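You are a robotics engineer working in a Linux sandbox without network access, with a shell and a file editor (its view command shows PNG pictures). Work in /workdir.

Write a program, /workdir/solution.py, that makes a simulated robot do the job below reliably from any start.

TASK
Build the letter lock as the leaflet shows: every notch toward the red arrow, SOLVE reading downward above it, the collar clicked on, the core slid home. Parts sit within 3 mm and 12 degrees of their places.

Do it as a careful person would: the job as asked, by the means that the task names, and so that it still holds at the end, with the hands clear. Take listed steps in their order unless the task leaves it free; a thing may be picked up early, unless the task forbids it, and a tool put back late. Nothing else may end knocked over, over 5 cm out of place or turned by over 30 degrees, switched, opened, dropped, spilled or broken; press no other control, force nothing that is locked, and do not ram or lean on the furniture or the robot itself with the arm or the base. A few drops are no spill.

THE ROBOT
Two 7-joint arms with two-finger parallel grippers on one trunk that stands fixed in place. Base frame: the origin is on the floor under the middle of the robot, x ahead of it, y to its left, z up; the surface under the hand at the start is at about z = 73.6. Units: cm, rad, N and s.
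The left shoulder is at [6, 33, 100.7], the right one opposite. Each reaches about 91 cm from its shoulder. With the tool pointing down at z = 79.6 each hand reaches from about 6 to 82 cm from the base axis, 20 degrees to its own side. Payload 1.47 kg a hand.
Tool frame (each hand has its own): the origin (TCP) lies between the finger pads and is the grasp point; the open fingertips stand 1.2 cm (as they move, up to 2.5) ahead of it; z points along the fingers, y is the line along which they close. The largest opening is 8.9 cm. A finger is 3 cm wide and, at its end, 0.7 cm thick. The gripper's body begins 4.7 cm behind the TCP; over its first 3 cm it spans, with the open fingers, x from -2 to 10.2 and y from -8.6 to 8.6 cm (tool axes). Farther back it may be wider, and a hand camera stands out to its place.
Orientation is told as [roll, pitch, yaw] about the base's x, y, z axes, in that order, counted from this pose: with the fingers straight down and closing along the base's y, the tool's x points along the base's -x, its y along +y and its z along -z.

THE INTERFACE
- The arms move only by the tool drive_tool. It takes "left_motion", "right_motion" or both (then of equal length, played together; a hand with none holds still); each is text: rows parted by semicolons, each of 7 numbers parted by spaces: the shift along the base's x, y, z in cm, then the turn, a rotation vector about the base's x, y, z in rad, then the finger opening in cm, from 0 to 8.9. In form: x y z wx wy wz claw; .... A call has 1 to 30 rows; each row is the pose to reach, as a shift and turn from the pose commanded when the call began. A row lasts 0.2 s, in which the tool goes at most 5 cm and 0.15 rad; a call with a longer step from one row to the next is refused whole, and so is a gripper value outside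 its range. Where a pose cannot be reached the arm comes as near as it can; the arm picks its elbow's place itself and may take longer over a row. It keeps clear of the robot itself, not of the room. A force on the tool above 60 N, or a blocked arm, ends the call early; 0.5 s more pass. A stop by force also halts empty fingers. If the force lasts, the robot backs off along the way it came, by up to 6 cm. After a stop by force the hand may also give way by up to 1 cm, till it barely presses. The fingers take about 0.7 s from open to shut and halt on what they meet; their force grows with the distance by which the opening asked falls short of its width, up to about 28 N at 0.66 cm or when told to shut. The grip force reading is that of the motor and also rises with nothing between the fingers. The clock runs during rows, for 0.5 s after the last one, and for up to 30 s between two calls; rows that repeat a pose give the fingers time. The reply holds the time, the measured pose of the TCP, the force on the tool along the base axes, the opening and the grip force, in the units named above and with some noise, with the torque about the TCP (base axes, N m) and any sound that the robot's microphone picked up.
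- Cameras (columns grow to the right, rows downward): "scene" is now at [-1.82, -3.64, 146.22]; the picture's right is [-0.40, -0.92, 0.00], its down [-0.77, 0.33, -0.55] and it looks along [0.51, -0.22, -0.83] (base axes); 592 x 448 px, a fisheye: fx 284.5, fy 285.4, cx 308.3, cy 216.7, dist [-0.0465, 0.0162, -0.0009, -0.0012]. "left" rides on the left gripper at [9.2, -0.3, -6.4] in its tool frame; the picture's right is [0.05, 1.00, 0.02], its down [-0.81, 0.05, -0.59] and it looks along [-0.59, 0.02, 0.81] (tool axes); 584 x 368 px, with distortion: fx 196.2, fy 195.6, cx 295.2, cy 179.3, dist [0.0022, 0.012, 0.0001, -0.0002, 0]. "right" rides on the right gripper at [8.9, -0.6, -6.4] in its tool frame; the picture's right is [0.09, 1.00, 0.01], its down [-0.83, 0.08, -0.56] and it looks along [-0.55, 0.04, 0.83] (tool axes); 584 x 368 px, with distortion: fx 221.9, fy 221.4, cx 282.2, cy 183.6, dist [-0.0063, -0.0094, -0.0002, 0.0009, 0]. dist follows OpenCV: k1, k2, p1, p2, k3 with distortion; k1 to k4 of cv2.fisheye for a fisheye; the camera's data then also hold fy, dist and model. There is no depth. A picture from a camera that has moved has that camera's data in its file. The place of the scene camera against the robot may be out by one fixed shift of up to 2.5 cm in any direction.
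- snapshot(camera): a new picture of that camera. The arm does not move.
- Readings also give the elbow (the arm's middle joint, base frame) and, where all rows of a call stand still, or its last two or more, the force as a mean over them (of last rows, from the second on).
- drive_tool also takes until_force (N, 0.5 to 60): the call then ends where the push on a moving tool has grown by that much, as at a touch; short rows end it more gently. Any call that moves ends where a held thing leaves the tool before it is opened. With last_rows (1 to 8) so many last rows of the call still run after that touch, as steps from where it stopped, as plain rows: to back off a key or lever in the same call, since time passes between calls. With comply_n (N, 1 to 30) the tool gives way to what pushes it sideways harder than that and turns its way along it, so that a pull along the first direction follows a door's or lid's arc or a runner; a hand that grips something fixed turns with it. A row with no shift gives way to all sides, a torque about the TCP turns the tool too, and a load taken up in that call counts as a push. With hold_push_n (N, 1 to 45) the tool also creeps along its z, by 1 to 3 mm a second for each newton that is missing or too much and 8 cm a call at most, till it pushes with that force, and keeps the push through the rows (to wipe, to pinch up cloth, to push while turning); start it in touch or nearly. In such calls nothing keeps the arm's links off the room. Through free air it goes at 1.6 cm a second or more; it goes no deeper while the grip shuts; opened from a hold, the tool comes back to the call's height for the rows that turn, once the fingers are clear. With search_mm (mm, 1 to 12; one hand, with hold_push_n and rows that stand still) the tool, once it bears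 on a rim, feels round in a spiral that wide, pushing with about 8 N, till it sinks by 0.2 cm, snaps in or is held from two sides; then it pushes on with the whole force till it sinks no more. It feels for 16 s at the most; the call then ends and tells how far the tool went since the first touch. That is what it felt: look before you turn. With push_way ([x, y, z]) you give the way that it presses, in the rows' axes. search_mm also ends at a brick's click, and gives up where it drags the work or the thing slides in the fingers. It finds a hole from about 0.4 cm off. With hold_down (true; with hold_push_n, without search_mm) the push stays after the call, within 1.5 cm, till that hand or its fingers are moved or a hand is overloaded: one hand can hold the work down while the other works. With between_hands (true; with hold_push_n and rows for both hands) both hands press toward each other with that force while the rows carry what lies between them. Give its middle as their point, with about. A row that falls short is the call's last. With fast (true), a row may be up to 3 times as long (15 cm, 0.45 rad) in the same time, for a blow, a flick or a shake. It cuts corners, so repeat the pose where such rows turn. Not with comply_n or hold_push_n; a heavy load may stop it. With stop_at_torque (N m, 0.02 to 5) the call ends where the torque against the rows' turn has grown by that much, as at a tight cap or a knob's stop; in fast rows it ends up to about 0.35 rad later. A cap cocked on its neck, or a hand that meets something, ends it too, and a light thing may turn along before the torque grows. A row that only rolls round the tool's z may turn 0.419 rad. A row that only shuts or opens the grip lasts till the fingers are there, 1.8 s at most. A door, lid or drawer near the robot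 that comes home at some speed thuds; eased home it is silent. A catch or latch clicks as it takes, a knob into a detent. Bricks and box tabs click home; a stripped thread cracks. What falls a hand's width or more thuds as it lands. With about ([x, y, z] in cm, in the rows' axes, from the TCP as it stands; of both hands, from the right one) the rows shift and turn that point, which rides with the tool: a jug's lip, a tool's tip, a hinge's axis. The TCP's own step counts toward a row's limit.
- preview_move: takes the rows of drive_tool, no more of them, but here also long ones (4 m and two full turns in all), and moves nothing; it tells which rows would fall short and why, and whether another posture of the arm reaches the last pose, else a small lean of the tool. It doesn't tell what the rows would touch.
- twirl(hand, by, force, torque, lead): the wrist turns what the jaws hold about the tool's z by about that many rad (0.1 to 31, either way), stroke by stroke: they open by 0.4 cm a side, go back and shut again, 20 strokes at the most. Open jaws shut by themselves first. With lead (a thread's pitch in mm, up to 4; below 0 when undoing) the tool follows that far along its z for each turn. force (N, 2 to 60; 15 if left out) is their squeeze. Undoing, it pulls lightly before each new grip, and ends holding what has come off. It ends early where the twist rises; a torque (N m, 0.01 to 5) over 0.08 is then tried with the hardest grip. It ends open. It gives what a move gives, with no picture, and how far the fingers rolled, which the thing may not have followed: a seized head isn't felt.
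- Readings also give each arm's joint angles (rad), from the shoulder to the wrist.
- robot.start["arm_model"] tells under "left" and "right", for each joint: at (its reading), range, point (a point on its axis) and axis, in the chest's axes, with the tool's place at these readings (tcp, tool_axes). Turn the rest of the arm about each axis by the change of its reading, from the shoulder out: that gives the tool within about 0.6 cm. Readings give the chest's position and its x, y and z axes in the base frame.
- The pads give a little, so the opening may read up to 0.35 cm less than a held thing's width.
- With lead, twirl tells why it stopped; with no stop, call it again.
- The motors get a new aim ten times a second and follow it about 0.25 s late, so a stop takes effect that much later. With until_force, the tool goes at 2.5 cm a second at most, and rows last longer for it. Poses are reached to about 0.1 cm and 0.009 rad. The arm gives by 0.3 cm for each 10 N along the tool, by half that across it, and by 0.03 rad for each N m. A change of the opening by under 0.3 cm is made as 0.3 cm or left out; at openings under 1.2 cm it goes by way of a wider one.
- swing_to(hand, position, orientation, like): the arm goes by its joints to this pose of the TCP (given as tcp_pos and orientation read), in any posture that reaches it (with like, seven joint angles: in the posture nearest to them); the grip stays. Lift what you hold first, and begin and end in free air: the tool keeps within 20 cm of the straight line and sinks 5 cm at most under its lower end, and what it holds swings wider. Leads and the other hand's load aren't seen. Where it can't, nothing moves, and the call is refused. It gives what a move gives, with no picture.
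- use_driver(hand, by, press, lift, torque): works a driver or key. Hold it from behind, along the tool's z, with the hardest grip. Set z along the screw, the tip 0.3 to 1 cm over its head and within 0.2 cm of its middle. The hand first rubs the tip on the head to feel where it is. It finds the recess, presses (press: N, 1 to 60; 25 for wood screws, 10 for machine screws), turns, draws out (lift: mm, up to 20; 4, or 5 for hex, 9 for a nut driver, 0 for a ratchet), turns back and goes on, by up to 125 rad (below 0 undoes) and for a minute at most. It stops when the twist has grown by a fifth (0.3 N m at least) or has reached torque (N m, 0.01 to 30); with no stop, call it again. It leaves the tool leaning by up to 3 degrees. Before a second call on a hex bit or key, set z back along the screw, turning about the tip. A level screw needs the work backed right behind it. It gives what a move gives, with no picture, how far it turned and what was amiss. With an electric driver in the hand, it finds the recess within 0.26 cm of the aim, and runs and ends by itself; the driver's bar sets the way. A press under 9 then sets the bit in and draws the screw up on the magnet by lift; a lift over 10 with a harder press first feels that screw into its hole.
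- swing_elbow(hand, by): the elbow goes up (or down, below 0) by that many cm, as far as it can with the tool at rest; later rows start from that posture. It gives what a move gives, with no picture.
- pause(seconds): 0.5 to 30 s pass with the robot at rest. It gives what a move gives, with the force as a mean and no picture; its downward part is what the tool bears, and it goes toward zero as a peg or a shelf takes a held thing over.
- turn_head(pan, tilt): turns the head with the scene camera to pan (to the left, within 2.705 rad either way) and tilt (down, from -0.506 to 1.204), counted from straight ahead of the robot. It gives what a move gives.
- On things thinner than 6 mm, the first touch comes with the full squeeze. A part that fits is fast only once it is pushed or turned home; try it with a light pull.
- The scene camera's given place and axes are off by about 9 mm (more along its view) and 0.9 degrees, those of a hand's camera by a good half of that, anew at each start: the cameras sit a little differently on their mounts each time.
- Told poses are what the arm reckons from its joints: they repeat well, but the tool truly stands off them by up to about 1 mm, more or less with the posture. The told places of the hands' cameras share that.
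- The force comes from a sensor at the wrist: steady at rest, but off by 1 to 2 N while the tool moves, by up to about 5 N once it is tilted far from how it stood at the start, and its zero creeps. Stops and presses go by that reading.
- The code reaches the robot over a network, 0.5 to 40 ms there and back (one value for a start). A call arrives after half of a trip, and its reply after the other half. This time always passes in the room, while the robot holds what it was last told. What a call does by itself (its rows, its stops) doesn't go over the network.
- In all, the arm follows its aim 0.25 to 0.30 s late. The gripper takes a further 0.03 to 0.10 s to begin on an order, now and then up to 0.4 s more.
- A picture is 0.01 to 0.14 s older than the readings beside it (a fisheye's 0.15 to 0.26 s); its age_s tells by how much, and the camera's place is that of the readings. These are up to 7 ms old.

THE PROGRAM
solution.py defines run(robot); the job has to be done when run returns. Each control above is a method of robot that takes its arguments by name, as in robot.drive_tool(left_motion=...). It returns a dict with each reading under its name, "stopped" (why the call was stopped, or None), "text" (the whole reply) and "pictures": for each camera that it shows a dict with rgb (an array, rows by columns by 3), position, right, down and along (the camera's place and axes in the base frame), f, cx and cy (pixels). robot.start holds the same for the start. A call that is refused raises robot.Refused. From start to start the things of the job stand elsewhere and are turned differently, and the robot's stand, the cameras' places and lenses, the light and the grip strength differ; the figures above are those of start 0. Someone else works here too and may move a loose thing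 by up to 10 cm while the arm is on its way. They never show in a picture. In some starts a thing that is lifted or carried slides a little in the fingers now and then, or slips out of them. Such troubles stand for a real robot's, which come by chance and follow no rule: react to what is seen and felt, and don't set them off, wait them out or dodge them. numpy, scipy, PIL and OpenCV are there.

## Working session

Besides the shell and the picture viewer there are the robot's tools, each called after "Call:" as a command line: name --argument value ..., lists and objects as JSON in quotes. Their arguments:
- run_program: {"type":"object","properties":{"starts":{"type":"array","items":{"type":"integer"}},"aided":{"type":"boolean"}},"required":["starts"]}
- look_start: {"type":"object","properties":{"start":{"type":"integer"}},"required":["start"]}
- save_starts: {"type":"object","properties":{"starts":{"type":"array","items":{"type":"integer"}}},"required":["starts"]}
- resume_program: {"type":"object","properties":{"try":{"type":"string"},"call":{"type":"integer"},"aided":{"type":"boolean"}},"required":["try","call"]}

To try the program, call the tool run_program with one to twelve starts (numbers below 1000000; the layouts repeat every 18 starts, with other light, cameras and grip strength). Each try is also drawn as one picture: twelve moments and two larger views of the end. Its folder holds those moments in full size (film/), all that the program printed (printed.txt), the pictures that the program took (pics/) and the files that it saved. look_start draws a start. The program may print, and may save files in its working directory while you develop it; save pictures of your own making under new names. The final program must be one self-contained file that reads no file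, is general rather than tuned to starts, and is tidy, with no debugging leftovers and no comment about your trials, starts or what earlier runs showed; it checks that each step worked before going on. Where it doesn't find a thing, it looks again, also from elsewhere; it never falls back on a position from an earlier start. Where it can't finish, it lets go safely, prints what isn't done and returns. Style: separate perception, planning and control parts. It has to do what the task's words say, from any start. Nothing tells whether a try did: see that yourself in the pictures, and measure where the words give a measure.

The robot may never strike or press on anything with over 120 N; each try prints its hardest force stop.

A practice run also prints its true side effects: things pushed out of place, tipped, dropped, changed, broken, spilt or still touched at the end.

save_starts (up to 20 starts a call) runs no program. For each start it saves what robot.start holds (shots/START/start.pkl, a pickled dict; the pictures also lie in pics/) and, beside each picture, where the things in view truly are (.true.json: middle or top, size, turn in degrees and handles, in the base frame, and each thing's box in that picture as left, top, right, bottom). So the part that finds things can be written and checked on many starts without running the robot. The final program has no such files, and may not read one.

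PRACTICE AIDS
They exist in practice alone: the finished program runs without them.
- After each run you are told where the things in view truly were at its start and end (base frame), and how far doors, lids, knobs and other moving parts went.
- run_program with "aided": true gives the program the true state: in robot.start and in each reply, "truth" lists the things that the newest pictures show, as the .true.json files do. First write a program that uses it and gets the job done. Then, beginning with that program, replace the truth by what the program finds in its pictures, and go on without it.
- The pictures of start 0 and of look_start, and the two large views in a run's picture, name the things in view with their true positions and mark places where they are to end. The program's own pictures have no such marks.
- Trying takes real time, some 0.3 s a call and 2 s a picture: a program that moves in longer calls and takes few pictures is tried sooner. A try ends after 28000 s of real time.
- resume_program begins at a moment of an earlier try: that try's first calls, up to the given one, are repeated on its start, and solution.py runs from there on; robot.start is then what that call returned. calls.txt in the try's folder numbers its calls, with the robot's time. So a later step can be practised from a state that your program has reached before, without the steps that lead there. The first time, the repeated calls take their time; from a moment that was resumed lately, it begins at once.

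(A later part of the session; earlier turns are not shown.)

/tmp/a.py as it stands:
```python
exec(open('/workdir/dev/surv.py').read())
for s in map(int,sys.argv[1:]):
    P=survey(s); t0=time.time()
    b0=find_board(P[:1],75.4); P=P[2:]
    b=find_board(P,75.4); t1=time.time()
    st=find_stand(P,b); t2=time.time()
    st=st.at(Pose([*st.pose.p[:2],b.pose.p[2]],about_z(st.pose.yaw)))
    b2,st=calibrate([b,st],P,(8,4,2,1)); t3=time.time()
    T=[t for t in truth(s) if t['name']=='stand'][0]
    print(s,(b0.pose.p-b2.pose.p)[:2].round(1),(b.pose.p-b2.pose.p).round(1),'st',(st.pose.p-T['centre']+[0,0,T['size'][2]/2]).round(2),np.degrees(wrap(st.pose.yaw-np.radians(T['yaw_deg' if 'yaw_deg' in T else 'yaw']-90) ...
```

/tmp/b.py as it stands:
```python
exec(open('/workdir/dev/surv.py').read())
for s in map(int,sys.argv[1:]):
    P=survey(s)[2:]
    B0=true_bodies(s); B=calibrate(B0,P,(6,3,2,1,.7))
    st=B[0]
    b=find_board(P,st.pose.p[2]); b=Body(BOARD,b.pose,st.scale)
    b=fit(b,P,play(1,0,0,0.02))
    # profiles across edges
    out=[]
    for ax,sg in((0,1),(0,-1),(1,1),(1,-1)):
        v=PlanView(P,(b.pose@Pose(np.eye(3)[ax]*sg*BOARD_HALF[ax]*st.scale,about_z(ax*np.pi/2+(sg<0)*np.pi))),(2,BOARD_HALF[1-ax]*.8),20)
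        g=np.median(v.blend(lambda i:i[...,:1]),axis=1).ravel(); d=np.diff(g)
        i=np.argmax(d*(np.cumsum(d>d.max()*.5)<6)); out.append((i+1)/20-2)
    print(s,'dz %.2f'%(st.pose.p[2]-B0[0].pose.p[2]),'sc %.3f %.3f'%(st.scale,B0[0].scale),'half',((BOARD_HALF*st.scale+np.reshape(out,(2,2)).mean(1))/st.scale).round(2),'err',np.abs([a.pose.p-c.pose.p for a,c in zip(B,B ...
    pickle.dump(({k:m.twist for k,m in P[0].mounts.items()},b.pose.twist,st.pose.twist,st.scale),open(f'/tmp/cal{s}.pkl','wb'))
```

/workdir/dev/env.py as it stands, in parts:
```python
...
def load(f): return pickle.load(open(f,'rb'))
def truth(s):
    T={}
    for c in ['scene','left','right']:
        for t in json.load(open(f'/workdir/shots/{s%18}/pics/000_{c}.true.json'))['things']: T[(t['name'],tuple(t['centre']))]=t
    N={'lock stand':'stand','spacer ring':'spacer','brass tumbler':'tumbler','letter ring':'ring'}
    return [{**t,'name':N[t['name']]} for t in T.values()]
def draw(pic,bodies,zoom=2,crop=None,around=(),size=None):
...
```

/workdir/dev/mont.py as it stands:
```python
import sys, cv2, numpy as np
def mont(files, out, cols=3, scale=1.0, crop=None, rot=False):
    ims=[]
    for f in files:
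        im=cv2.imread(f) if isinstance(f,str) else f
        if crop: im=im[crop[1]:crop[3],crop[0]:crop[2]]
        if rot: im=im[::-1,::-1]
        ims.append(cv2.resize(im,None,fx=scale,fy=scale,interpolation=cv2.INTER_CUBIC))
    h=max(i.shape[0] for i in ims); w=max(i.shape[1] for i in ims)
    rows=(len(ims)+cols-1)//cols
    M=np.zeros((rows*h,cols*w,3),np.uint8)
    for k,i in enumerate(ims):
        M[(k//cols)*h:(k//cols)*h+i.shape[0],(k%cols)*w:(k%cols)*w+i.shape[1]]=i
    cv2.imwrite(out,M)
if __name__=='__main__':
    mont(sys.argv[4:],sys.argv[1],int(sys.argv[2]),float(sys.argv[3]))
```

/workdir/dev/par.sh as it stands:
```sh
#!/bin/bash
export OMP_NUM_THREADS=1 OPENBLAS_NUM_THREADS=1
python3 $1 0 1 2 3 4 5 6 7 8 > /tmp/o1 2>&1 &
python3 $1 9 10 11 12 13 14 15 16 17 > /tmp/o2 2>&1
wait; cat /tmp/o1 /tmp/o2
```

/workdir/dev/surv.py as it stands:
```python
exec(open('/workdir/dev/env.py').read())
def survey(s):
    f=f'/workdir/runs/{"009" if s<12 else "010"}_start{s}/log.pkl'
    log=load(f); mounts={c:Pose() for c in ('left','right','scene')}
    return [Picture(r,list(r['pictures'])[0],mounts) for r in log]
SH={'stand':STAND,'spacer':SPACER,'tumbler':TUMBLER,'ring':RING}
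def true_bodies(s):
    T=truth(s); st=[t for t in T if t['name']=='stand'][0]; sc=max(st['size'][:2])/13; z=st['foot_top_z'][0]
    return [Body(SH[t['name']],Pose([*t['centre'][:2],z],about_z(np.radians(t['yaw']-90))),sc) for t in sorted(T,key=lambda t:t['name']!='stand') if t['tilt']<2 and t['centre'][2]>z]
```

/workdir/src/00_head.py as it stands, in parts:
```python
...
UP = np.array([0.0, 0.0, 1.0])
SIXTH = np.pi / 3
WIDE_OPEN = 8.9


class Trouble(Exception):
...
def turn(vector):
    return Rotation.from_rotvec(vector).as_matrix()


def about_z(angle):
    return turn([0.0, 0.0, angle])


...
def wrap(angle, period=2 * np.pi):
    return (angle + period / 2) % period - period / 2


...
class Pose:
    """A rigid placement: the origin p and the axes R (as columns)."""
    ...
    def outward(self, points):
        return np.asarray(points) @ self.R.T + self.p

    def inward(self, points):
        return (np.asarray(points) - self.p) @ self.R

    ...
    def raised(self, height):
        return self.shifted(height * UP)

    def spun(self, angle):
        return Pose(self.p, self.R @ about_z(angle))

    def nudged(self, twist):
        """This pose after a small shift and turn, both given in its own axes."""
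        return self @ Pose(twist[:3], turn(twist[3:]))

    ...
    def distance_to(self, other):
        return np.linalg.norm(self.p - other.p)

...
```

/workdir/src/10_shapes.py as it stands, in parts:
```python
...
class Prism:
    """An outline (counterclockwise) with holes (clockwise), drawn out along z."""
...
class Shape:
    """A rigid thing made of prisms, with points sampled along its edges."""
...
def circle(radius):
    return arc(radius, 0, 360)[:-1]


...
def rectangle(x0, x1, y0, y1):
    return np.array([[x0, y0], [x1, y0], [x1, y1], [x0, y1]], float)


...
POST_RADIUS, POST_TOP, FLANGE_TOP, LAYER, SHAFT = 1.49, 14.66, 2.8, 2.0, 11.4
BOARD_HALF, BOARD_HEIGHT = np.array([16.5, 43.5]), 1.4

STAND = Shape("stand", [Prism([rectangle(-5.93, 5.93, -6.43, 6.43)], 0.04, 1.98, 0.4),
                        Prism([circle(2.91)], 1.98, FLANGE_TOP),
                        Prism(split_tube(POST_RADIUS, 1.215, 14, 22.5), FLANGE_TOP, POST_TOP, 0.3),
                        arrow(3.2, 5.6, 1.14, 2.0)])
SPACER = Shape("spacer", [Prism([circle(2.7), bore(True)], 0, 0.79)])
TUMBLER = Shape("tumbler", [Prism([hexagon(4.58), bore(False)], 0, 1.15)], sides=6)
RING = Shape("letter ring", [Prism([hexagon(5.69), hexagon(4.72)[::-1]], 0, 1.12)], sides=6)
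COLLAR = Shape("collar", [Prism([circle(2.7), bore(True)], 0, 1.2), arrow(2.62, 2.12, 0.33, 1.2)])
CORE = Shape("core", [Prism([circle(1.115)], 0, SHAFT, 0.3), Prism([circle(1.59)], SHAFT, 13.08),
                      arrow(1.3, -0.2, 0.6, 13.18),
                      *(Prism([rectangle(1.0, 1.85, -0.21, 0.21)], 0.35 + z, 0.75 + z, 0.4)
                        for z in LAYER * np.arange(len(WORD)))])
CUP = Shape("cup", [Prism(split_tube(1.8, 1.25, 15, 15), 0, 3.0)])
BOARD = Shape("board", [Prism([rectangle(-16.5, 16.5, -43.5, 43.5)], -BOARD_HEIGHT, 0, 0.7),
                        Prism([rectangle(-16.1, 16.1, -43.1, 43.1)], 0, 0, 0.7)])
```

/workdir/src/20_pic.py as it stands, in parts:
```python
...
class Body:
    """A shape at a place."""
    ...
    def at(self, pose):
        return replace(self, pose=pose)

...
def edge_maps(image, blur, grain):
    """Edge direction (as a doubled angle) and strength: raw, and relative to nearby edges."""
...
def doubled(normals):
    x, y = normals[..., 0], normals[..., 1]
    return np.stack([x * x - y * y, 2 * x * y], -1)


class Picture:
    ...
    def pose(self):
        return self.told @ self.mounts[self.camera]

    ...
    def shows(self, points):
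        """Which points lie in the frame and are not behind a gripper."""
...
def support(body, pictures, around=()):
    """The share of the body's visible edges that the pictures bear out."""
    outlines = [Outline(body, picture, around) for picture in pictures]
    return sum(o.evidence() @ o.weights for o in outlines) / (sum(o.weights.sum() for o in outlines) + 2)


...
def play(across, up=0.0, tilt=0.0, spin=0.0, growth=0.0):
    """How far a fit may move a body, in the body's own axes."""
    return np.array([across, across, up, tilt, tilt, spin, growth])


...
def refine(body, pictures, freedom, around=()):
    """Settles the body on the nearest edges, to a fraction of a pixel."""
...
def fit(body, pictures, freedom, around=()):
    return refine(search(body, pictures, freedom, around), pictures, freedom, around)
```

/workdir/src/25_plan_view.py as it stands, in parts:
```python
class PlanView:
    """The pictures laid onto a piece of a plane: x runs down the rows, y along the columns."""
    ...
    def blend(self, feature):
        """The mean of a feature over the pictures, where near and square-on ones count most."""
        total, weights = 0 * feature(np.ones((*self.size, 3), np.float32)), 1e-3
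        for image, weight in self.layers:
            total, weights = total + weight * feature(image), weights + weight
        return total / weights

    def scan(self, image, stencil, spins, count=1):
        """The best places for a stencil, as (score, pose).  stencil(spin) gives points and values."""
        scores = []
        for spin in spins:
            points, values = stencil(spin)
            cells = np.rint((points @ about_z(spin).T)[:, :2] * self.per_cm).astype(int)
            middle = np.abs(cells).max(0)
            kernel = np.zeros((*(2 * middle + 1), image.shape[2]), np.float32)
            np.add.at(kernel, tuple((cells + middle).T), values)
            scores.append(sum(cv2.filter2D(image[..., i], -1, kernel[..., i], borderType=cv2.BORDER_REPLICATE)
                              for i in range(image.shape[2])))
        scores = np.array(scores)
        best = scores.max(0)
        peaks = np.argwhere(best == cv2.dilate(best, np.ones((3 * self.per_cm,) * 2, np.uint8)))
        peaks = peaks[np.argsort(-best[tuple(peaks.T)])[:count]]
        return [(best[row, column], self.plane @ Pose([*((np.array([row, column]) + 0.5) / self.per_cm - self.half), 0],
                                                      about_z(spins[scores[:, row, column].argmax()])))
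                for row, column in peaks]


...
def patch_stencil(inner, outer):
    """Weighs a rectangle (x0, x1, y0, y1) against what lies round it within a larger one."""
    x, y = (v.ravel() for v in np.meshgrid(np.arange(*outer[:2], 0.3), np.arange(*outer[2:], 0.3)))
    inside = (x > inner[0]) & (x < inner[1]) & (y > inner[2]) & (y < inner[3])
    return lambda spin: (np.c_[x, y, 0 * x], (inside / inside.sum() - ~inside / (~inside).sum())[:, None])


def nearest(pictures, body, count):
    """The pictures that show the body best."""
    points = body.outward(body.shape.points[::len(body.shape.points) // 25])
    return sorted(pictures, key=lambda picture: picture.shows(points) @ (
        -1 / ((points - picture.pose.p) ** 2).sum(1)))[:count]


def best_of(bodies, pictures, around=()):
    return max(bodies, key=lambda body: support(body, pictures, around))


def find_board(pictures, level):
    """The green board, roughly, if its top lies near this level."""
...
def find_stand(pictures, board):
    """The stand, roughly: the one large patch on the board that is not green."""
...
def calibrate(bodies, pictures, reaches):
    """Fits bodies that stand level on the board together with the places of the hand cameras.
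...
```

```bash
cd /workdir && python3 - <<'EOF'
f='/workdir/src/10_shapes.py'; s=open(f).read()
s=s.replace("np.array([16.5, 43.5])","np.array([16.85, 42.95])").replace("rectangle(-16.5, 16.5, -43.5, 43.5)","rectangle(-16.85, 16.85, -42.95, 42.95)").replace("rectangle(-16.1, 16.1, -43.1, 43.1)","rectangle(-16.42, 16.42, -42.53, 42.53)")
open(f,'w').write(s)
EOF
dev/par.sh /tmp/b.py | cut -c1-60
cat >> dev/surv.py <<'EOF'
def calibrated(s):
    P=survey(s)[2:]; m,b,st,sc=load(f'/tmp/cal{s}.pkl')
    for k in m: P[0].mounts[k]=Pose().nudged(m[k])
    return P,Body(BOARD,Pose().nudged(b),sc),Body(STAND,Pose().nudged(st),sc)
EOF
cat > /tmp/c.py <<'EOF'
exec(open('/workdir/dev/surv.py').read())
ims=[];im2=[]
for s in range(18):
    P,b,st=calibrated(s)
    v=PlanView(P,b.pose@Pose(np.array([10,-11.5,3])*b.scale),(5,5),15)
    im=v.blend(lambda i:i)[::-1,::-1,::-1].clip(0,255).astype(np.uint8).copy()
    v=PlanView(P,b.pose@Pose([22,BOARD_HALF[1]*b.scale+14,5.5]),(25,19),6)
    i2=(np.linalg.norm(v.blend(lambda i:edge_maps(i,1.0,1.3)[1]),axis=-1)*255).clip(0,255).astype(np.uint8)[::-1,::-1]
    ims.append(np.hstack([np.dstack([i2]*3),np.vstack([im,0*im])]))
mont(ims,'/tmp/a.png',5)
EOF
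python3 /tmp/c.py
```

```text
0 dz 0.12 sc 0.964 0.969 half [16.38 42.07] err [0.09 0.14] 
1 dz -0.03 sc 0.961 0.962 half [16.41 42.09] err [0.17 0.17]
2 dz 0.10 sc 0.945 0.946 half [16.43 42.95] err [0.1  0.07] 
3 dz -0.03 sc 0.934 0.938 half [16.42 41.99] err [0.11 0.14]
4 dz 0.17 sc 0.948 0.954 half [16.4  42.03] err [0.05 0.07] 
5 dz 0.00 sc 0.982 0.985 half [16.44 42.16] err [0.05 0.09] 
6 dz 0.03 sc 0.973 0.977 half [16.41 42.02] err [0.07 0.05] 
7 dz 0.13 sc 0.930 0.931 half [16.42 42.22] err [0.13 0.1 ] 
8 dz 0.05 sc 0.986 0.992 half [16.44 41.99] err [0.08 0.1 ] 
9 dz 0.08 sc 0.983 0.985 half [16.42 42.09] err [0.11 0.07] 
10 dz -0.02 sc 0.924 0.923 half [16.42 42.25] err [0.06 0.09
11 dz 0.06 sc 0.935 0.938 half [16.4 42.9] err [0.08 0.1 ] s
12 dz 0.06 sc 0.980 0.985 half [16.44 42.11] err [0.07 0.05]
13 dz 0.15 sc 0.985 0.992 half [16.44 42.16] err [0.14 0.04]
14 dz 0.06 sc 0.982 0.985 half [16.37 42.01] err [0.12 0.12]
15 dz 0.05 sc 0.945 0.946 half [16.43 42.08] err [0.09 0.09]
16 dz 0.03 sc 0.957 0.962 half [16.38 41.62] err [0.07 0.11]
17 dz 0.11 sc 0.997 1.000 half [16.42 42.1 ] err [0.1  0.08]
```

View /tmp/a.png

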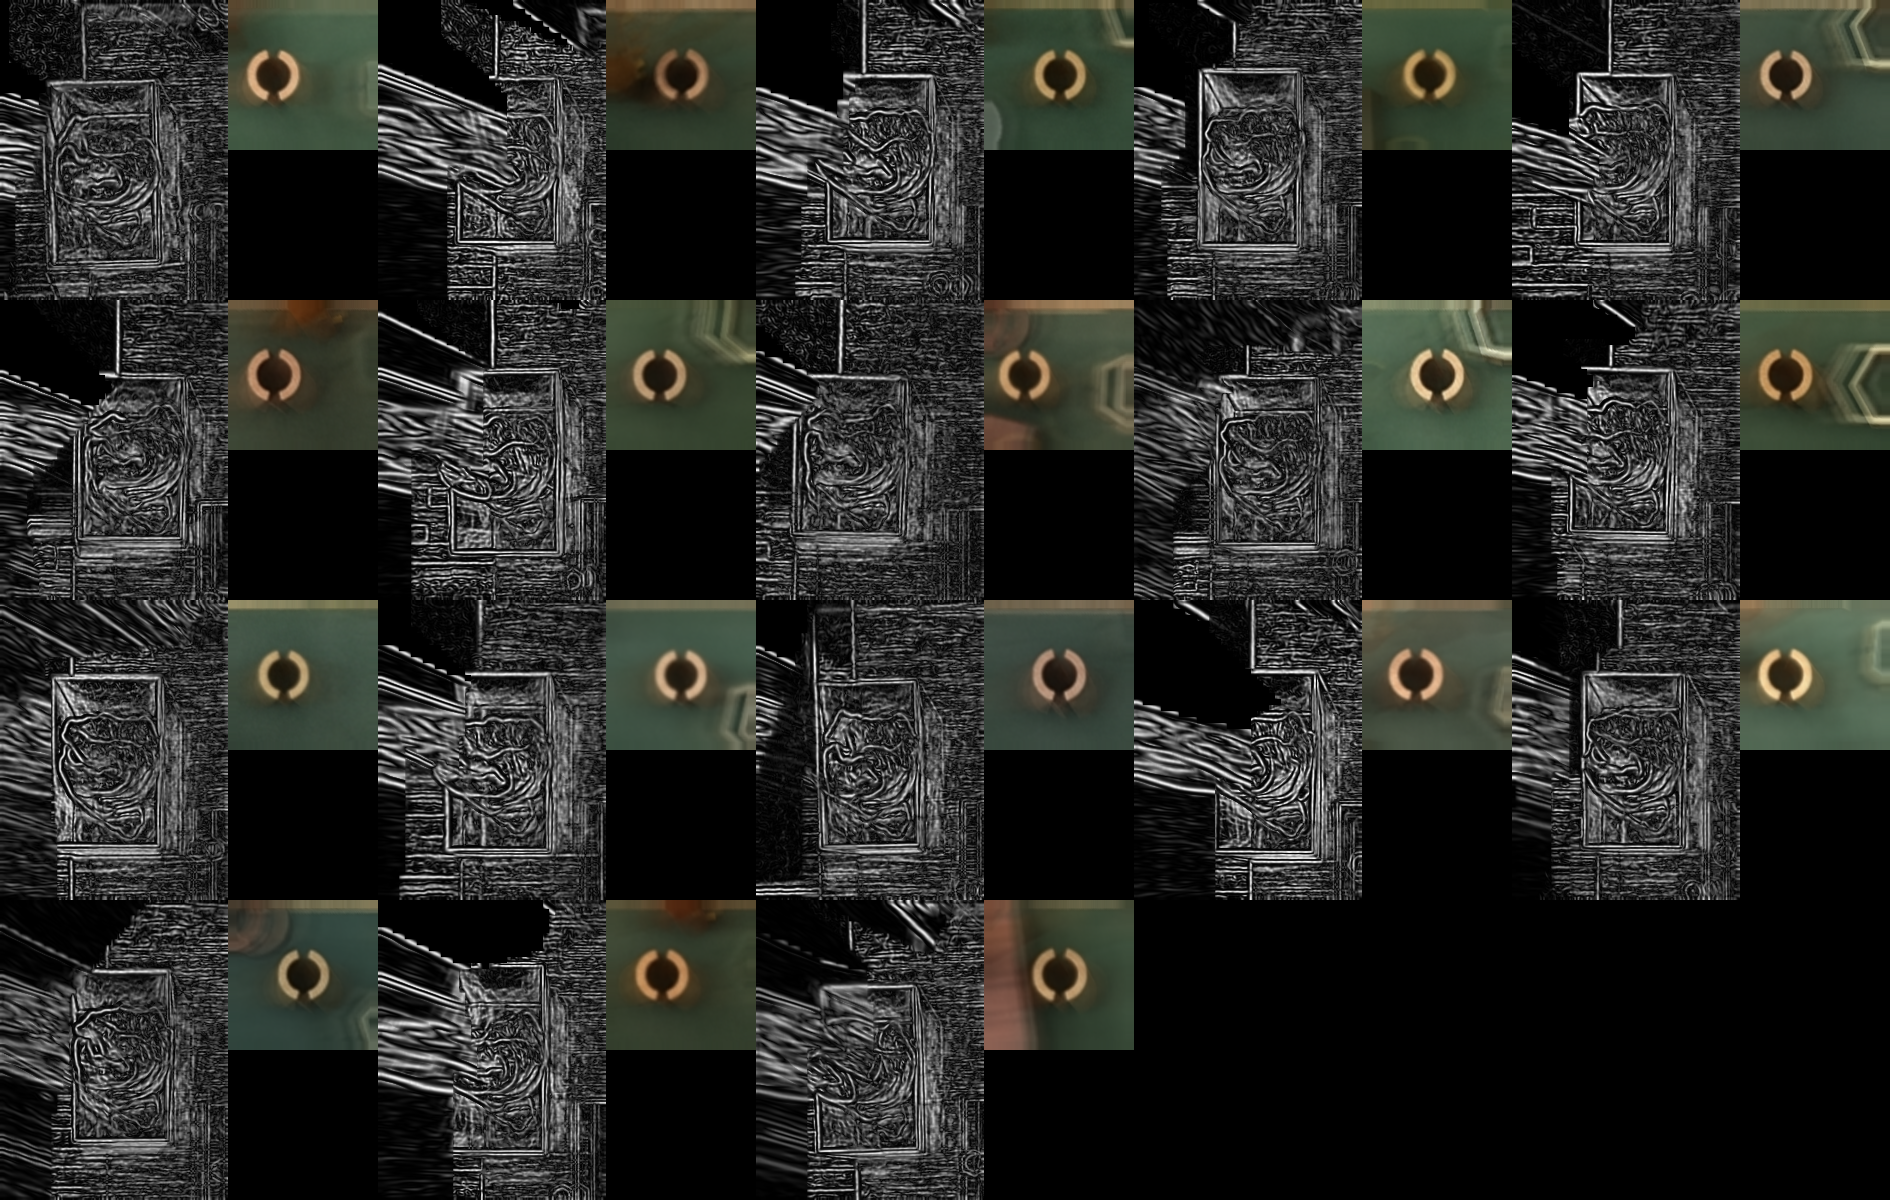

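```bash
cd /workdir && cat > /tmp/c.py <<'EOF'
exec(open('/workdir/dev/surv.py').read())
ims=[]
for s in range(0,18,2):
    P,b,st=calibrated(s); out=[]
    for sg in (1,-1):
        v=PlanView(P,(b.pose@Pose([0,sg*42*b.scale,0],about_z(sg*np.pi/2))),(4,12),20)
        im=v.blend(lambda i:i); g=np.median(im[...,0],axis=1); d=np.diff(g)
        i=np.argmax(d*(np.cumsum(d>d.max()*.5)<6)); out.append(42+((i+1)/20-4)/b.scale); ims.append(im[:,:,::-1].clip(0,255).astype(np.uint8))
    print(s,np.round(out,2),np.mean(out).round(2))
mont(ims,'/tmp/a.png',2)
EOF
python3 /tmp/c.py
```

```text
0 [42.47 40.44] 41.46
2 [40.41 42.53] 41.47
4 [42.47 40.42] 41.45
6 [42.   41.02] 41.51
8 [40.58 42.51] 41.54
10 [41.95 41.08] 41.51
12 [40.57 42.51] 41.54
14 [42.46 40.37] 41.41
16 [41.84 41.16] 41.5
```

```bash
cd /workdir && sed -i 's/42\.95/41.9/g; s/42\.53/41.48/g' src/10_shapes.py && dev/par.sh /tmp/b.py | cut -c1-50 | head -3; dev/par.sh /tmp/a.py; cat > /tmp/c.py <<'EOF'
exec(open('/workdir/dev/surv.py').read())
P,b,st=calibrated(3)
ims=[]
for c in ((16,41),(-16,41),(16,-41),(-16,-41)):
    k=Body(SPACER,b.pose@Pose([c[0]*b.scale,c[1]*b.scale,0]),1.5)
    for p in nearest(P,k,2): ims.append(draw(p,[b],crop=k,size=400))
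mont(ims,'/tmp/a.png',4)
EOF
python3 /tmp/c.py
```

```text
0 dz 0.12 sc 0.964 0.969 half [16.38 41.43] err [0
1 dz -0.03 sc 0.961 0.962 half [16.41 41.48] err [
2 dz 0.10 sc 0.945 0.946 half [16.45 41.48] err [0
0 [1.7 1.3] [0.7 0.3 0.2] st [-0.03 -0.03  0.2 ] -0.0 sc 0.964 0.969 sup 0.59 0.54 [1.7 0.5 1.6]
1 [-1.3 -1. ] [-0.3  0.  -0.3] st [-0.08  0.07  0.06] -0.2 sc 0.962 0.962 sup 0.51 0.51 [1.7 0.5 1.4]
2 [1.6 1.9] [ 0.6  0.9 -1.1] st [-0.05 -0.01  0.15] -0.3 sc 0.946 0.946 sup 0.49 0.50 [1.5 0.5 1.4]
3 [1.9 2.7] [-0.1 -0.3 -0.3] st [ 0.02 -0.02 -0.03] -0.2 sc 0.936 0.938 sup 0.54 0.54 [1.5 0.5 1.4]
4 [0.5 0.4] [ 0.5  0.4 -0.1] st [-0.05  0.02  0.21] -0.3 sc 0.948 0.954 sup 0.55 0.49 [1.5 0.5 1.5]
5 [-0.4 -0.7] [0.6 0.3 0. ] st [ 0.04 -0.    0.11] -0.1 sc 0.984 0.985 sup 0.60 0.55 [1.6 0.6 1.4]
6 [ 5.  -2.9] [ 0.   0.1 -1. ] st [-0.04 -0.07  0.1 ] -0.3 sc 0.974 0.977 sup 0.60 0.53 [1.6 0.6 1.4]
7 [0.  1.9] [ 0.   0.9 -0.7] st [0.04 0.02 0.22] 0.4 sc 0.932 0.931 sup 0.53 0.52 [1.6 0.5 1.6]
8 [0.7 3.9] [-0.3  0.9  0.7] st [-0.04  0.02  0.08] -0.4 sc 0.989 0.992 sup 0.59 0.51 [1.7 0.6 1.5]
9 [1.9 1. ] [-0.1  0.  -1.1] st [-0.08 -0.03  0.12] 0.0 sc 0.985 0.985 sup 0.57 0.48 [1.7 0.5 1.4]
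10 [1.1 1.3] [ 0.1 -0.7 -0.6] st [-0.06 -0.03  0.06] -0.4 sc 0.926 0.923 sup 0.59 0.54 [1.7 0.5 1.4]
11 [2.  1.8] [ 0.  -0.2  0.7] st [-0.04 -0.06  0.13] 0.4 sc 0.942 0.938 sup 0.52 0.53 [1.6 0.4 1.3]
12 [-1.5  0.4] [ 0.5 -0.6  0.8] st [-0.03  0.03  0.08] 0.2 sc 0.982 0.985 sup 0.63 0.51 [1.6 0.5 1.3]
13 [-1.5 -2.8] [ 0.5  0.2 -0.5] st [-0.05 -0.05  0.15] -0.6 sc 0.992 0.992 sup 0.60 0.51 [1.5 0.4 1.4]
14 [2.2 1.6] [ 0.2  0.6 -0.9] st [-0.14 -0.02  0.03] -0.4 sc 0.982 0.985 sup 0.46 0.50 [1.6 0.5 1.5]
15 [0.5 0.9] [ 0.5 -1.1 -0.7] st [-0.1  -0.03  0.07] 0.4 sc 0.947 0.946 sup 0.61 0.51 [1.6 0.5 1.6]
16 [2.6 0.1] [ 0.6  1.1 -1. ] st [-0.06  0.03  0.16] -0.4 sc 0.958 0.962 sup 0.61 0.55 [1.7 0.5 1.5]
17 [1.9 1.5] [-0.1 -0.5 -0.4] st [0.07 0.01 0.11] -0.1 sc 0.998 1.000 sup 0.51 0.48 [1.7 0.5 1.6]
```

View /tmp/a.png

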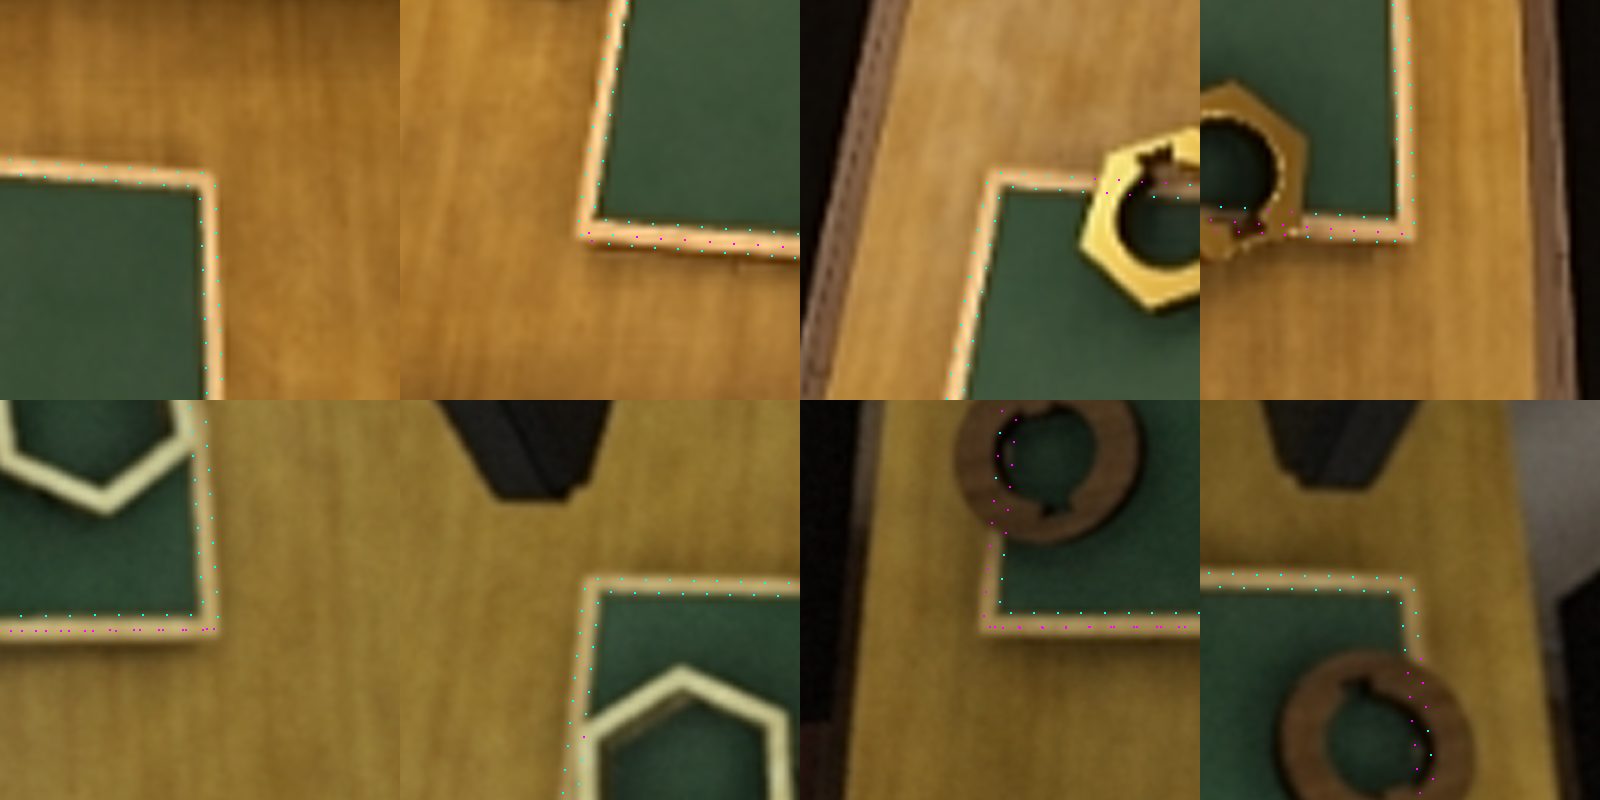

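```bash
cd /workdir && sed -i 's/41\.9\b/42.05/g; s/16\.85/17.0/g' src/10_shapes.py && grep -n "BOARD" src/10_shapes.py && cat > src/27_find.py <<'EOF'
def edginess(image):
    return edge_maps(image, 1.0, 1.3)[1]


def rim_stencil(shape):
    """Weighs the edges of the shape's top face."""
    top = shape.points[:, 2] > shape.height - 0.01
    shares = np.linalg.norm(shape.tangents[top], axis=1, keepdims=True)
    normals = shape.faces[top, 0]
    return lambda spin: (shape.points[top], doubled((normals @ about_z(spin).T)[:, 1::-1]) * shares / shares.sum())


def resting_planes(board):
    """Where a part can lie: on the board, on the table, or aslant on the board's edge."""
    half, drop = BOARD_HALF * board.scale, BOARD_HEIGHT * board.scale
    planes = [(board.pose, half + 3.5), (board.pose.raised(-drop), half + 16)]
    for quarter, slope in product(range(4), (0.3, 0.39, 0.48, 0.57)):
        out, along = np.roll(half, quarter)
        edge = board.pose.spun(quarter * np.pi / 2) @ Pose([out, 0, 0], turn([0, slope, 0]))
        planes.append((edge @ Pose([drop / np.sin(slope) - 2.6, 0, 0]), np.array([4.0, along + 4])))
    return planes


def loose_play(body):
    """A part that lies level can only be off within its plane."""
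    return play(0.25, 0.3, 0.15, 0.12) if body.pose.tilt > 0.1 else play(0.25, 0.03, 0.003, 0.12)


def orient(body, pictures, around=()):
    """Turns the body to where its notch, or its row of pegs, shows."""
    if body.shape is RING:
        return body
    spins = np.linspace(0, 2 * np.pi, body.shape.sides or 48, endpoint=False)
    return best_of([body.at(body.pose.spun(spin)) for spin in spins], pictures, around)


def is_grey(body, pictures):
    points = body.outward(np.c_[circle(2.3), np.full(len(circle(2.3)), body.shape.height)])
    colours = np.vstack([picture.colours(points[picture.shows(points)]) for picture in pictures]) + 5
    return np.median(np.log(colours[:, 2] / colours[:, 0]))


def find_parts(shapes, pictures, board, around, centre=None, radius=None):
    """The flat parts of these shapes that the pictures show, within the radius if one is given."""
    hints = []
    for (plane, half), height in product(resting_planes(board), {round(2.6 * s.height) / 2.6 for s in shapes}):
        low, high = -half, half
        if radius:
            middle = plane.inward(centre)[:2]
            low, high = np.maximum(low, middle - radius - 3.5), np.minimum(high, middle + radius + 3.5)
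        if np.any(high - low < 7):
            continue
        view = PlanView(pictures, plane @ Pose([*(low + high) / 2, height * board.scale]), (high - low) / 2, 7)
        edges = view.blend(edginess)
        for shape in (shape for shape in shapes if abs(shape.height - height) < 0.2):
            spins = np.arange(0, SIXTH, 0.105) if shape.sides else [0.0]
            hints += [(score, Body(shape, pose @ Pose(-height * board.scale * UP), board.scale))
                      for score, pose in view.scan(edges, rim_stencil(shape), spins, 12, board.scale) if score > 0.17]
    hints.sort(key=lambda hint: -hint[0])
    found = []
    for score, body in hints:
        if any(score < 0.7 * rival and other.pose.distance_to(body.pose) < 3 for rival, other in hints):
            continue
        views = nearest(pictures, body, 3)
        body = fit(body, views, loose_play(body), around)
        found.append((support(body, views, around), score, body))
    parts = []
    for merit, score, body in sorted(found, key=lambda entry: -entry[0]):
        if merit > 0.2 and all(body.pose.distance_to(other[2].pose) > 3.5 for other in parts):
            views = nearest(pictures, body, 3)
            body = refine(orient(body, views, around), views, loose_play(body), around)
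            parts.append((support(body, views, around), score, body))
    return parts


EOF
python3 - <<'EOF'
f='/workdir/src/25_plan_view.py'; s=open(f).read()
s=s.replace("spins, count=1):","spins, count=1, scale=1.0):").replace("[:, :2] * self.per_cm)","[:, :2] * scale * self.per_cm)")
open(f,'w').write(s)
EOF
cat > /tmp/a.py <<'EOF'
exec(open('/workdir/dev/surv.py').read())
for s in map(int,sys.argv[1:]):
    P=survey(s)[2:]
    b=find_board(P,75.4)
    st=find_stand(P,b)
    st=st.at(Pose([*st.pose.p[:2],b.pose.p[2]],about_z(st.pose.yaw)))
    b,st=calibrate([b,st],P,(8,4,2,1))
    pickle.dump(({k:m.twist for k,m in P[0].mounts.items()},b.pose.twist,st.pose.twist,st.scale),open(f'/tmp/cal{s}.pkl','wb'))
EOF
dev/par.sh /tmp/a.py
cat > /tmp/d.py <<'EOF'
exec(open('/workdir/dev/surv.py').read())
for s in map(int,sys.argv[1:]):
    P,b,st=calibrated(s); t0=time.time()
    F=find_parts([SPACER,TUMBLER,RING,COLLAR],P,b,[st]); T=[t for t in truth(s) if t['name']!='stand']
    print('==',s,len(F),len(T),'%.1fs'%(time.time()-t0)); ok=[]
    for m,sc,x in F:
        c=x.outward([0,0,x.shape.height/2]); t=min(T,key=lambda t:np.linalg.norm(t['centre']-c)); d=np.linalg.norm(t['centre']-c)
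        dy=np.degrees(wrap(x.pose.yaw-np.radians(t['yaw']-90),SIXTH if x.shape is RING else 2*np.pi))
        g=is_grey(x,nearest(P,x,3))
        if d<1: t['seen']=1
        if d>0.3 or SH[t['name']] is not x.shape or abs(dy)>5 or abs(np.degrees(x.pose.tilt)-t['tilt'])>3:
            print('  ',x.shape.name,b.inward(c).round(1),'sup %.2f hint %.2f tilt %d grey %.2f'%(m,sc,np.degrees(x.pose.tilt),g),(t['name'],d.round(2),dy.round(),t['tilt']) if d<1.5 else '')
        else: ok.append((m,sc,g if x.shape is SPACER else -9))
    print('   ok min',np.min(ok,0)[:2].round(2),'spacer grey max %.2f'%np.max(ok,0)[2],'missed',[(t['name'],b.inward(t['centre']).round(1),t['tilt']) for t in T if 'seen' not in t])
EOF
dev/par.sh /tmp/d.py
```

```text
113:BOARD_HALF, BOARD_HEIGHT = np.array([17.0, 42.05]), 1.4
128:BOARD = Shape("board", [Prism([rectangle(-17.0, 17.0, -42.05, 42.05)], -BOARD_HEIGHT, 0, 0.7),
== 0 16 15 7.2s
   collar [9.2 2.2 0.6] sup 0.59 hint 0.58 tilt 0 grey -0.01 
   ok min [0.48 0.38] spacer grey max -0.52 missed []
== 1 16 15 7.0s
   tumbler [-11.8  45.   -0.8] sup 0.58 hint 0.57 tilt 0 grey -0.90 ('tumbler', np.float64(0.32), np.float64(0.0), 0)
   collar [-13.2 -41.2   0.6] sup 0.51 hint 0.53 tilt 0 grey -0.23 
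   ok min [0.44 0.39] spacer grey max -0.48 missed []
== 2 16 15 7.0s
   collar [ 6.8 -2.6  0.6] sup 0.61 hint 0.64 tilt 0 grey -0.02 
   ok min [0.52 0.53] spacer grey max -0.58 missed []
== 3 16 15 7.4s
   collar [-15.7  -8.2   0.6] sup 0.56 hint 0.50 tilt 0 grey -0.06 
   ok min [0.45 0.36] spacer grey max -0.81 missed []
== 4 16 15 7.4s
   collar [14.7 35.   0.6] sup 0.58 hint 0.50 tilt 0 grey -0.27 
   ok min [0.51 0.47] spacer grey max -0.69 missed []
== 5 16 15 7.5s
   collar [ -7.6 -40.7   0.6] sup 0.56 hint 0.53 tilt 0 grey -0.28 
   ok min [0.47 0.49] spacer grey max -0.68 missed []
== 6 16 15 7.5s
   collar [ -4.9 -43.2   0.3] sup 0.55 hint 0.44 tilt 23 grey -0.33 
   ok min [0.48 0.49] spacer grey max -0.38 missed []
== 7 16 15 6.9s
   collar [ 1.  10.1  0.6] sup 0.60 hint 0.57 tilt 0 grey -0.12 
   ok min [0.49 0.38] spacer grey max -0.72 missed []
== 8 16 15 7.2s
   collar [-14.5 -36.9   0.6] sup 0.54 hint 0.61 tilt 0 grey -0.14 
   ok min [0.49 0.49] spacer grey max -0.37 missed []
== 9 16 15 7.2s
   spacer [17.8 32.1  0. ] sup 0.58 hint 0.42 tilt 25 grey -0.94 ('spacer', np.float64(0.14), np.float64(-5.0), 26)
   collar [1.2 2.  0.6] sup 0.57 hint 0.61 tilt 0 grey -0.02 
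   ok min [0.51 0.39] spacer grey max -0.57 missed []
== 10 16 15 7.1s
   collar [ -3.  -42.6   0.5] sup 0.52 hint 0.48 tilt 29 grey -0.19 
   ok min [0.47 0.44] spacer grey max -0.45 missed []
== 11 16 15 7.4s
   collar [  1.9 -36.6   0.6] sup 0.59 hint 0.57 tilt 0 grey -0.47 ('spacer', np.float64(0.38), np.float64(1.0), 0)
   collar [-15.7  -7.1   0.6] sup 0.51 hint 0.49 tilt 0 grey -0.05 
   tumbler [17.8 36.9  0.4] sup 0.42 hint 0.41 tilt 29 grey -1.06 ('tumbler', np.float64(0.33), np.float64(4.0), 30)
   ok min [0.49 0.47] spacer grey max -0.42 missed []
== 12 16 15 7.6s
   collar [-3.  25.5  0.6] sup 0.65 hint 0.60 tilt 0 grey 0.03 
   ok min [0.54 0.45] spacer grey max -0.34 missed []
== 13 18 15 7.6s
   collar [-11.7  -7.5   0.5] sup 0.54 hint 0.56 tilt 0 grey -0.07 
   spacer [-15.5  13.6   0.5] sup 0.48 hint 0.42 tilt 0 grey -0.71 ('spacer', np.float64(0.33), np.float64(-0.0), 0)
   tumbler [12.3 52.5 -0.8] sup 0.22 hint 0.22 tilt 0 grey -0.87 
   letter ring [ 7.8 48.1 -1.7] sup 0.20 hint 0.17 tilt 21 grey -0.76 
   ok min [0.51 0.43] spacer grey max -0.51 missed []
== 14 16 15 7.6s
   spacer [17.6 26.6  0.4] sup 0.51 hint 0.42 tilt 26 grey -0.99 ('spacer', np.float64(0.37), np.float64(-73.0), 27)
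   collar [15.6 37.1  0.6] sup 0.48 hint 0.51 tilt 0 grey -0.12 
   ok min [0.51 0.42] spacer grey max -0.60 missed []
== 15 16 15 7.0s
   collar [ -2.9 -38.2   0.6] sup 0.60 hint 0.61 tilt 0 grey -0.00 
   ok min [0.49 0.43] spacer grey max -0.34 missed []
== 16 16 15 7.3s
   collar [ 2.3 26.8  0.6] sup 0.65 hint 0.62 tilt 0 grey -0.12 
   spacer [-17.9  -6.   -0. ] sup 0.54 hint 0.40 tilt 25 grey -1.04 ('spacer', np.float64(0.15), np.float64(-6.0), 25)
   ok min [0.54 0.42] spacer grey max -0.92 missed []
== 17 16 15 7.4s
   spacer [-17.6  -5.8  -0. ] sup 0.56 hint 0.36 tilt 28 grey -0.76 ('spacer', np.float64(0.3), np.float64(-0.0), 29)
   collar [  4.9 -36.2   0.6] sup 0.62 hint 0.57 tilt 0 grey -0.09 
   ok min [0.51 0.46] spacer grey max -0.58 missed []
```

```bash
cd /workdir && python3 - <<'EOF'
f='/workdir/src/27_find.py'; s=open(f).read()
s=s[:s.index('def is_grey')]+'''def greyness(body, pictures, board):
    """How blue against red the part's top is, with the felt beside it to cancel the colour cast."""
    top = body.outward(np.insert(circle(2.3), 2, body.shape.height, axis=1))
    felt = board.outward([(x, y, 0) for x in range(-15, 16, 2) for y in range(-39, 40, 2)])

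    def tint(picture, points):
        colours = picture.colours(points[picture.shows(points)]) + 5
        return np.median(np.log(colours[:, 2] / colours[:, 0]))

    return np.mean([tint(picture, top) - tint(picture, felt) for picture in nearest(pictures, body, 3)
                    if picture.shows(top).any() and picture.shows(felt).any()] or [-np.inf])


'''+s[s.index('def find_parts'):]
s=s[:s.index('        found.append((support')]+'''        found.append((support(body, views, around), body, views))
    parts = []
    for merit, body, views in sorted(found, key=lambda entry: -entry[0]):
        if merit > SEEN and all(body.pose.distance_to(other.pose) > 3.5 for other in parts):
            parts.append(refine(orient(body, views, around), views, loose_play(body), around))
    return parts


def find_core(pictures, board, stand):
    """The upright core: the outlines of a column meet in a circle when seen from above."""
    half, drop = BOARD_HALF * board.scale, BOARD_HEIGHT * board.scale
    edges = 0
    for height in (3, 5, 7, 9):
        view = PlanView(pictures, board.pose.raised(height), half + 14, 6)
        edges = edges + view.blend(edginess)
    found = []
    for _, pose in view.scan(edges, rim_stencil(Shape("shaft", CORE.prisms[:1])), [0.0], 12, board.scale):
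        level = -drop if np.any(np.abs(board.pose.inward(pose.p)[:2]) > half) else 0
        core = Body(CORE, pose.raised(level - height), board.scale)
        if core.pose.distance_to(stand.pose) > 5:
            views = nearest(pictures, core, 5)
            core = fit(core, views, play(0.15), [stand])
            found.append((support(core, views, [stand]), core, views))
    global DBG; DBG = [round(f[0], 2) for f in found]
    _, core, views = max(found, key=lambda entry: entry[0])
    core = fit(orient(core, views[:3], [stand]), views, loose_play(core), [stand])
    return core if support(core, views, [stand]) > SEEN else None


def find_leaflet(pictures, board):
    """The middle of the leaflet's lower edge, behind the board, with x pointing backward."""
    behind = Pose([BOARD_HALF[0] * board.scale + 10, 0, 1 - BOARD_HEIGHT])
    view = PlanView(pictures, board.pose @ behind, (18, 45), 2)
    stencil = patch_stencil((0, 4, -20.5, 20.5), (-2, 4, -24, 24))
    return view.scan(view.blend(blueness), stencil, np.radians(np.arange(-24, 25, 1.5)))[0][1].raised(-1)


def find_box(pictures, board):
    """The middle of the rim of the cardboard box beside the board."""
    view = PlanView(pictures, board.pose @ Pose([22, BOARD_HALF[1] * board.scale + 16, 5.5]), (28, 20), 3)
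    return max((view.scan(view.blend(edginess), rim_stencil(BOX_RIM), [0.0], 1, scale)[0]
                for scale in (0.94, 0.97, 1.0, 1.03, 1.06)), key=lambda entry: entry[0])[1]


'''
open(f,'w').write(s)
f='/workdir/src/10_shapes.py'; s=open(f).read()
s=s.replace('BOARD = Shape(','BOX_RIM = Shape("box", [Prism([rectangle(-14.3, 14.3, -8.4, 8.4)], 0, 0, 0.3)])\nBOARD = Shape(')
open(f,'w').write(s)
f='/workdir/src/00_head.py'; s=open(f).read()
s=s.replace('WIDE_OPEN = 8.9\n','WIDE_OPEN = 8.9\nSEEN = 0.3  # the share of its edges that must show for a thing to count as found\n')
open(f,'w').write(s)
EOF
cat > /tmp/d.py <<'EOF'
exec(open('/workdir/dev/surv.py').read())
for s in map(int,sys.argv[1:]):
    P,b,st=calibrated(s); t0=time.time()
    c=find_core(P,b,st); t1=time.time()
    F=find_parts([SPACER,TUMBLER,RING,COLLAR],P,b,[st]+[c]*(c is not None))
    g=sorted(round(greyness(x,P,b),2) for x in F if x.shape in(SPACER,COLLAR))
    L=find_leaflet(P,b); B=find_box(P,b)
    print(s,np.array(DBG),c and (b.inward(c.pose.p).round(1),round(support(c,nearest(P,c,5),[st]),2)),'%.1f'%(t1-t0),np.array(g))
    v=PlanView(P,Pose([56,0,b.pose.p[2]+0.5]),(42,75),4)
    im=v.blend(lambda i:i)[:,:,::-1].clip(0,255).astype(np.uint8).copy()
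    def px(p): return np.rint((v.plane.inward(p)[...,:2]+v.half)*4).astype(np.int32)[...,::-1].copy()
    cv2.polylines(im,[px(L.outward([[0,-21,0],[0,21,0]])),px(B.outward(np.c_[rectangle(-14.3,14.3,-8.4,8.4),np.zeros(4)]))],True,(255,0,0),1)
    if c: cv2.polylines(im,[px(c.outward(np.insert(np.vstack([circle(1.6),[[4,0]]]),2,0,axis=1)))],True,(0,0,255),1)
    im=im[::-1,::-1].copy(); cv2.putText(im,str(s),(5,25),0,0.9,(255,255,255),2)
    cv2.imwrite(f'/tmp/m{s}.png',im)
    if c: cv2.imwrite(f'/tmp/c{s}.png',draw(nearest(P,c,1)[0],[c],crop=c,size=300))
    pickle.dump(([(x.shape.name,x.pose.twist) for x in F+[c] if x],L.twist,B.twist),open(f'/tmp/found{s}.pkl','wb'))
EOF
dev/par.sh /tmp/d.py; python3 dev/mont.py /tmp/a.png 3 0.9 /tmp/m{0..17}.png;  python3 dev/mont.py /tmp/b.png 6 1 /tmp/c[0-9]*.png
```

```text
0 [ 0.04 -0.01  0.03  0.03 -0.    0.01  0.12  0.02  0.39 -0.01  0.01  0.01] (array([13.4, -6.4, -0. ]), np.float64(0.48)) 2.9 [-0.91 -0.86 -0.61 -0.57 -0.48 -0.02]
1 [ 0.03  0.03  0.04  0.02  0.01  0.    0.02  0.02  0.06  0.06  0.01 -0.  ] None 2.7 [-0.68 -0.63 -0.62 -0.58 -0.5  -0.12]
2 [ 0.02  0.03  0.03  0.42  0.02  0.02  0.05  0.01 -0.   -0.   -0.03] (array([14.2, -3.6, -0. ]), np.float64(0.47)) 2.6 [-0.72 -0.69 -0.66 -0.64 -0.62 -0.04]
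3 [0.08 0.1  0.02 0.06 0.01 0.03 0.11 0.04 0.   0.03 0.02 0.31] (array([-6.3, 17.3,  0.1]), np.float64(0.41)) 2.6 [-0.91 -0.87 -0.82 -0.78 -0.76 -0.05]
4 [0.   0.05 0.54 0.03 0.   0.02 0.   0.02 0.02 0.01 0.08] (array([16.5,  4.6,  0. ]), np.float64(0.56)) 2.6 [-0.72 -0.72 -0.62 -0.6  -0.59 -0.11]
5 [0.01 0.07 0.01 0.04 0.1  0.02 0.03 0.01 0.08 0.07 0.1  0.04] None 2.6 [-0.64 -0.63 -0.62 -0.59 -0.58 -0.1 ]
6 [ 0.04  0.03  0.01  0.    0.08  0.11  0.06  0.03  0.04  0.08 -0.    0.02] None 2.8 [-0.39 -0.39 -0.36 -0.33 -0.33 -0.17]
7 [0.05 0.04 0.03 0.27 0.05 0.03 0.11 0.11 0.05 0.08 0.11] (array([-10.7,   2.4,   0. ]), np.float64(0.48)) 2.4 [-0.94 -0.71 -0.69 -0.66 -0.62  0.02]
8 [0.06 0.02 0.07 0.03 0.02 0.03 0.06 0.05 0.04 0.08 0.07] None 2.6 [-0.57 -0.55 -0.54 -0.53 -0.49 -0.12]
9 [ 0.02  0.    0.01  0.04  0.02 -0.01  0.03  0.07  0.07  0.03  0.01  0.44] (array([ 7.7,  0.8, -0. ]), np.float64(0.49)) 2.9 [-0.83 -0.67 -0.57 -0.54 -0.41  0.1 ]
10 [ 0.02  0.04  0.5   0.03 -0.    0.01  0.08  0.03  0.03  0.03 -0.01] (array([14.6, 21.6,  0.1]), np.float64(0.57)) 2.5 [-0.66 -0.61 -0.54 -0.53 -0.52 -0.24]
11 [0.06 0.04 0.05 0.05 0.02 0.03 0.01 0.1  0.02 0.01 0.43] (array([14.4, -0.5,  0. ]), np.float64(0.47)) 2.6 [-0.73 -0.65 -0.58 -0.58 -0.49 -0.07]
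12 [ 0.03  0.02 -0.    0.06 -0.01 -0.02  0.07  0.03  0.05  0.01  0.03] None 2.8 [-0.61 -0.6  -0.56 -0.48 -0.4  -0.04]
13 [0.01 0.02 0.05 0.04 0.   0.47 0.05 0.03 0.03 0.07 0.   0.02] (array([ 9. , -2.7, -0. ]), np.float64(0.57)) 2.8 [-0.64 -0.62 -0.62 -0.57 -0.4  -0.01]
14 [ 0.01  0.01  0.01 -0.02  0.09  0.02  0.05  0.05  0.05  0.03  0.05 -0.04] None 2.8 [-0.98 -0.86 -0.72 -0.63 -0.59 -0.12]
15 [ 0.03  0.02  0.03  0.04  0.03  0.09  0.01  0.04  0.04  0.1  -0.01  0.12] None 2.7 [-0.8  -0.78 -0.69 -0.6  -0.52 -0.16]
16 [ 0.05  0.04  0.02 -0.    0.12 -0.01  0.09  0.09  0.44  0.04 -0.03  0.02] (array([ 15.2, -11.9,   0. ]), np.float64(0.53)) 2.7 [-1.22 -1.13 -0.92 -0.84 -0.75  0.02]
17 [ 0.08  0.09  0.02  0.    0.26  0.07  0.04  0.04  0.   -0.02  0.02 -0.01] (array([-5.4, -9.9,  0. ]), np.float64(0.45)) 2.8 [-0.71 -0.68 -0.67 -0.67 -0.56 -0.02]
```

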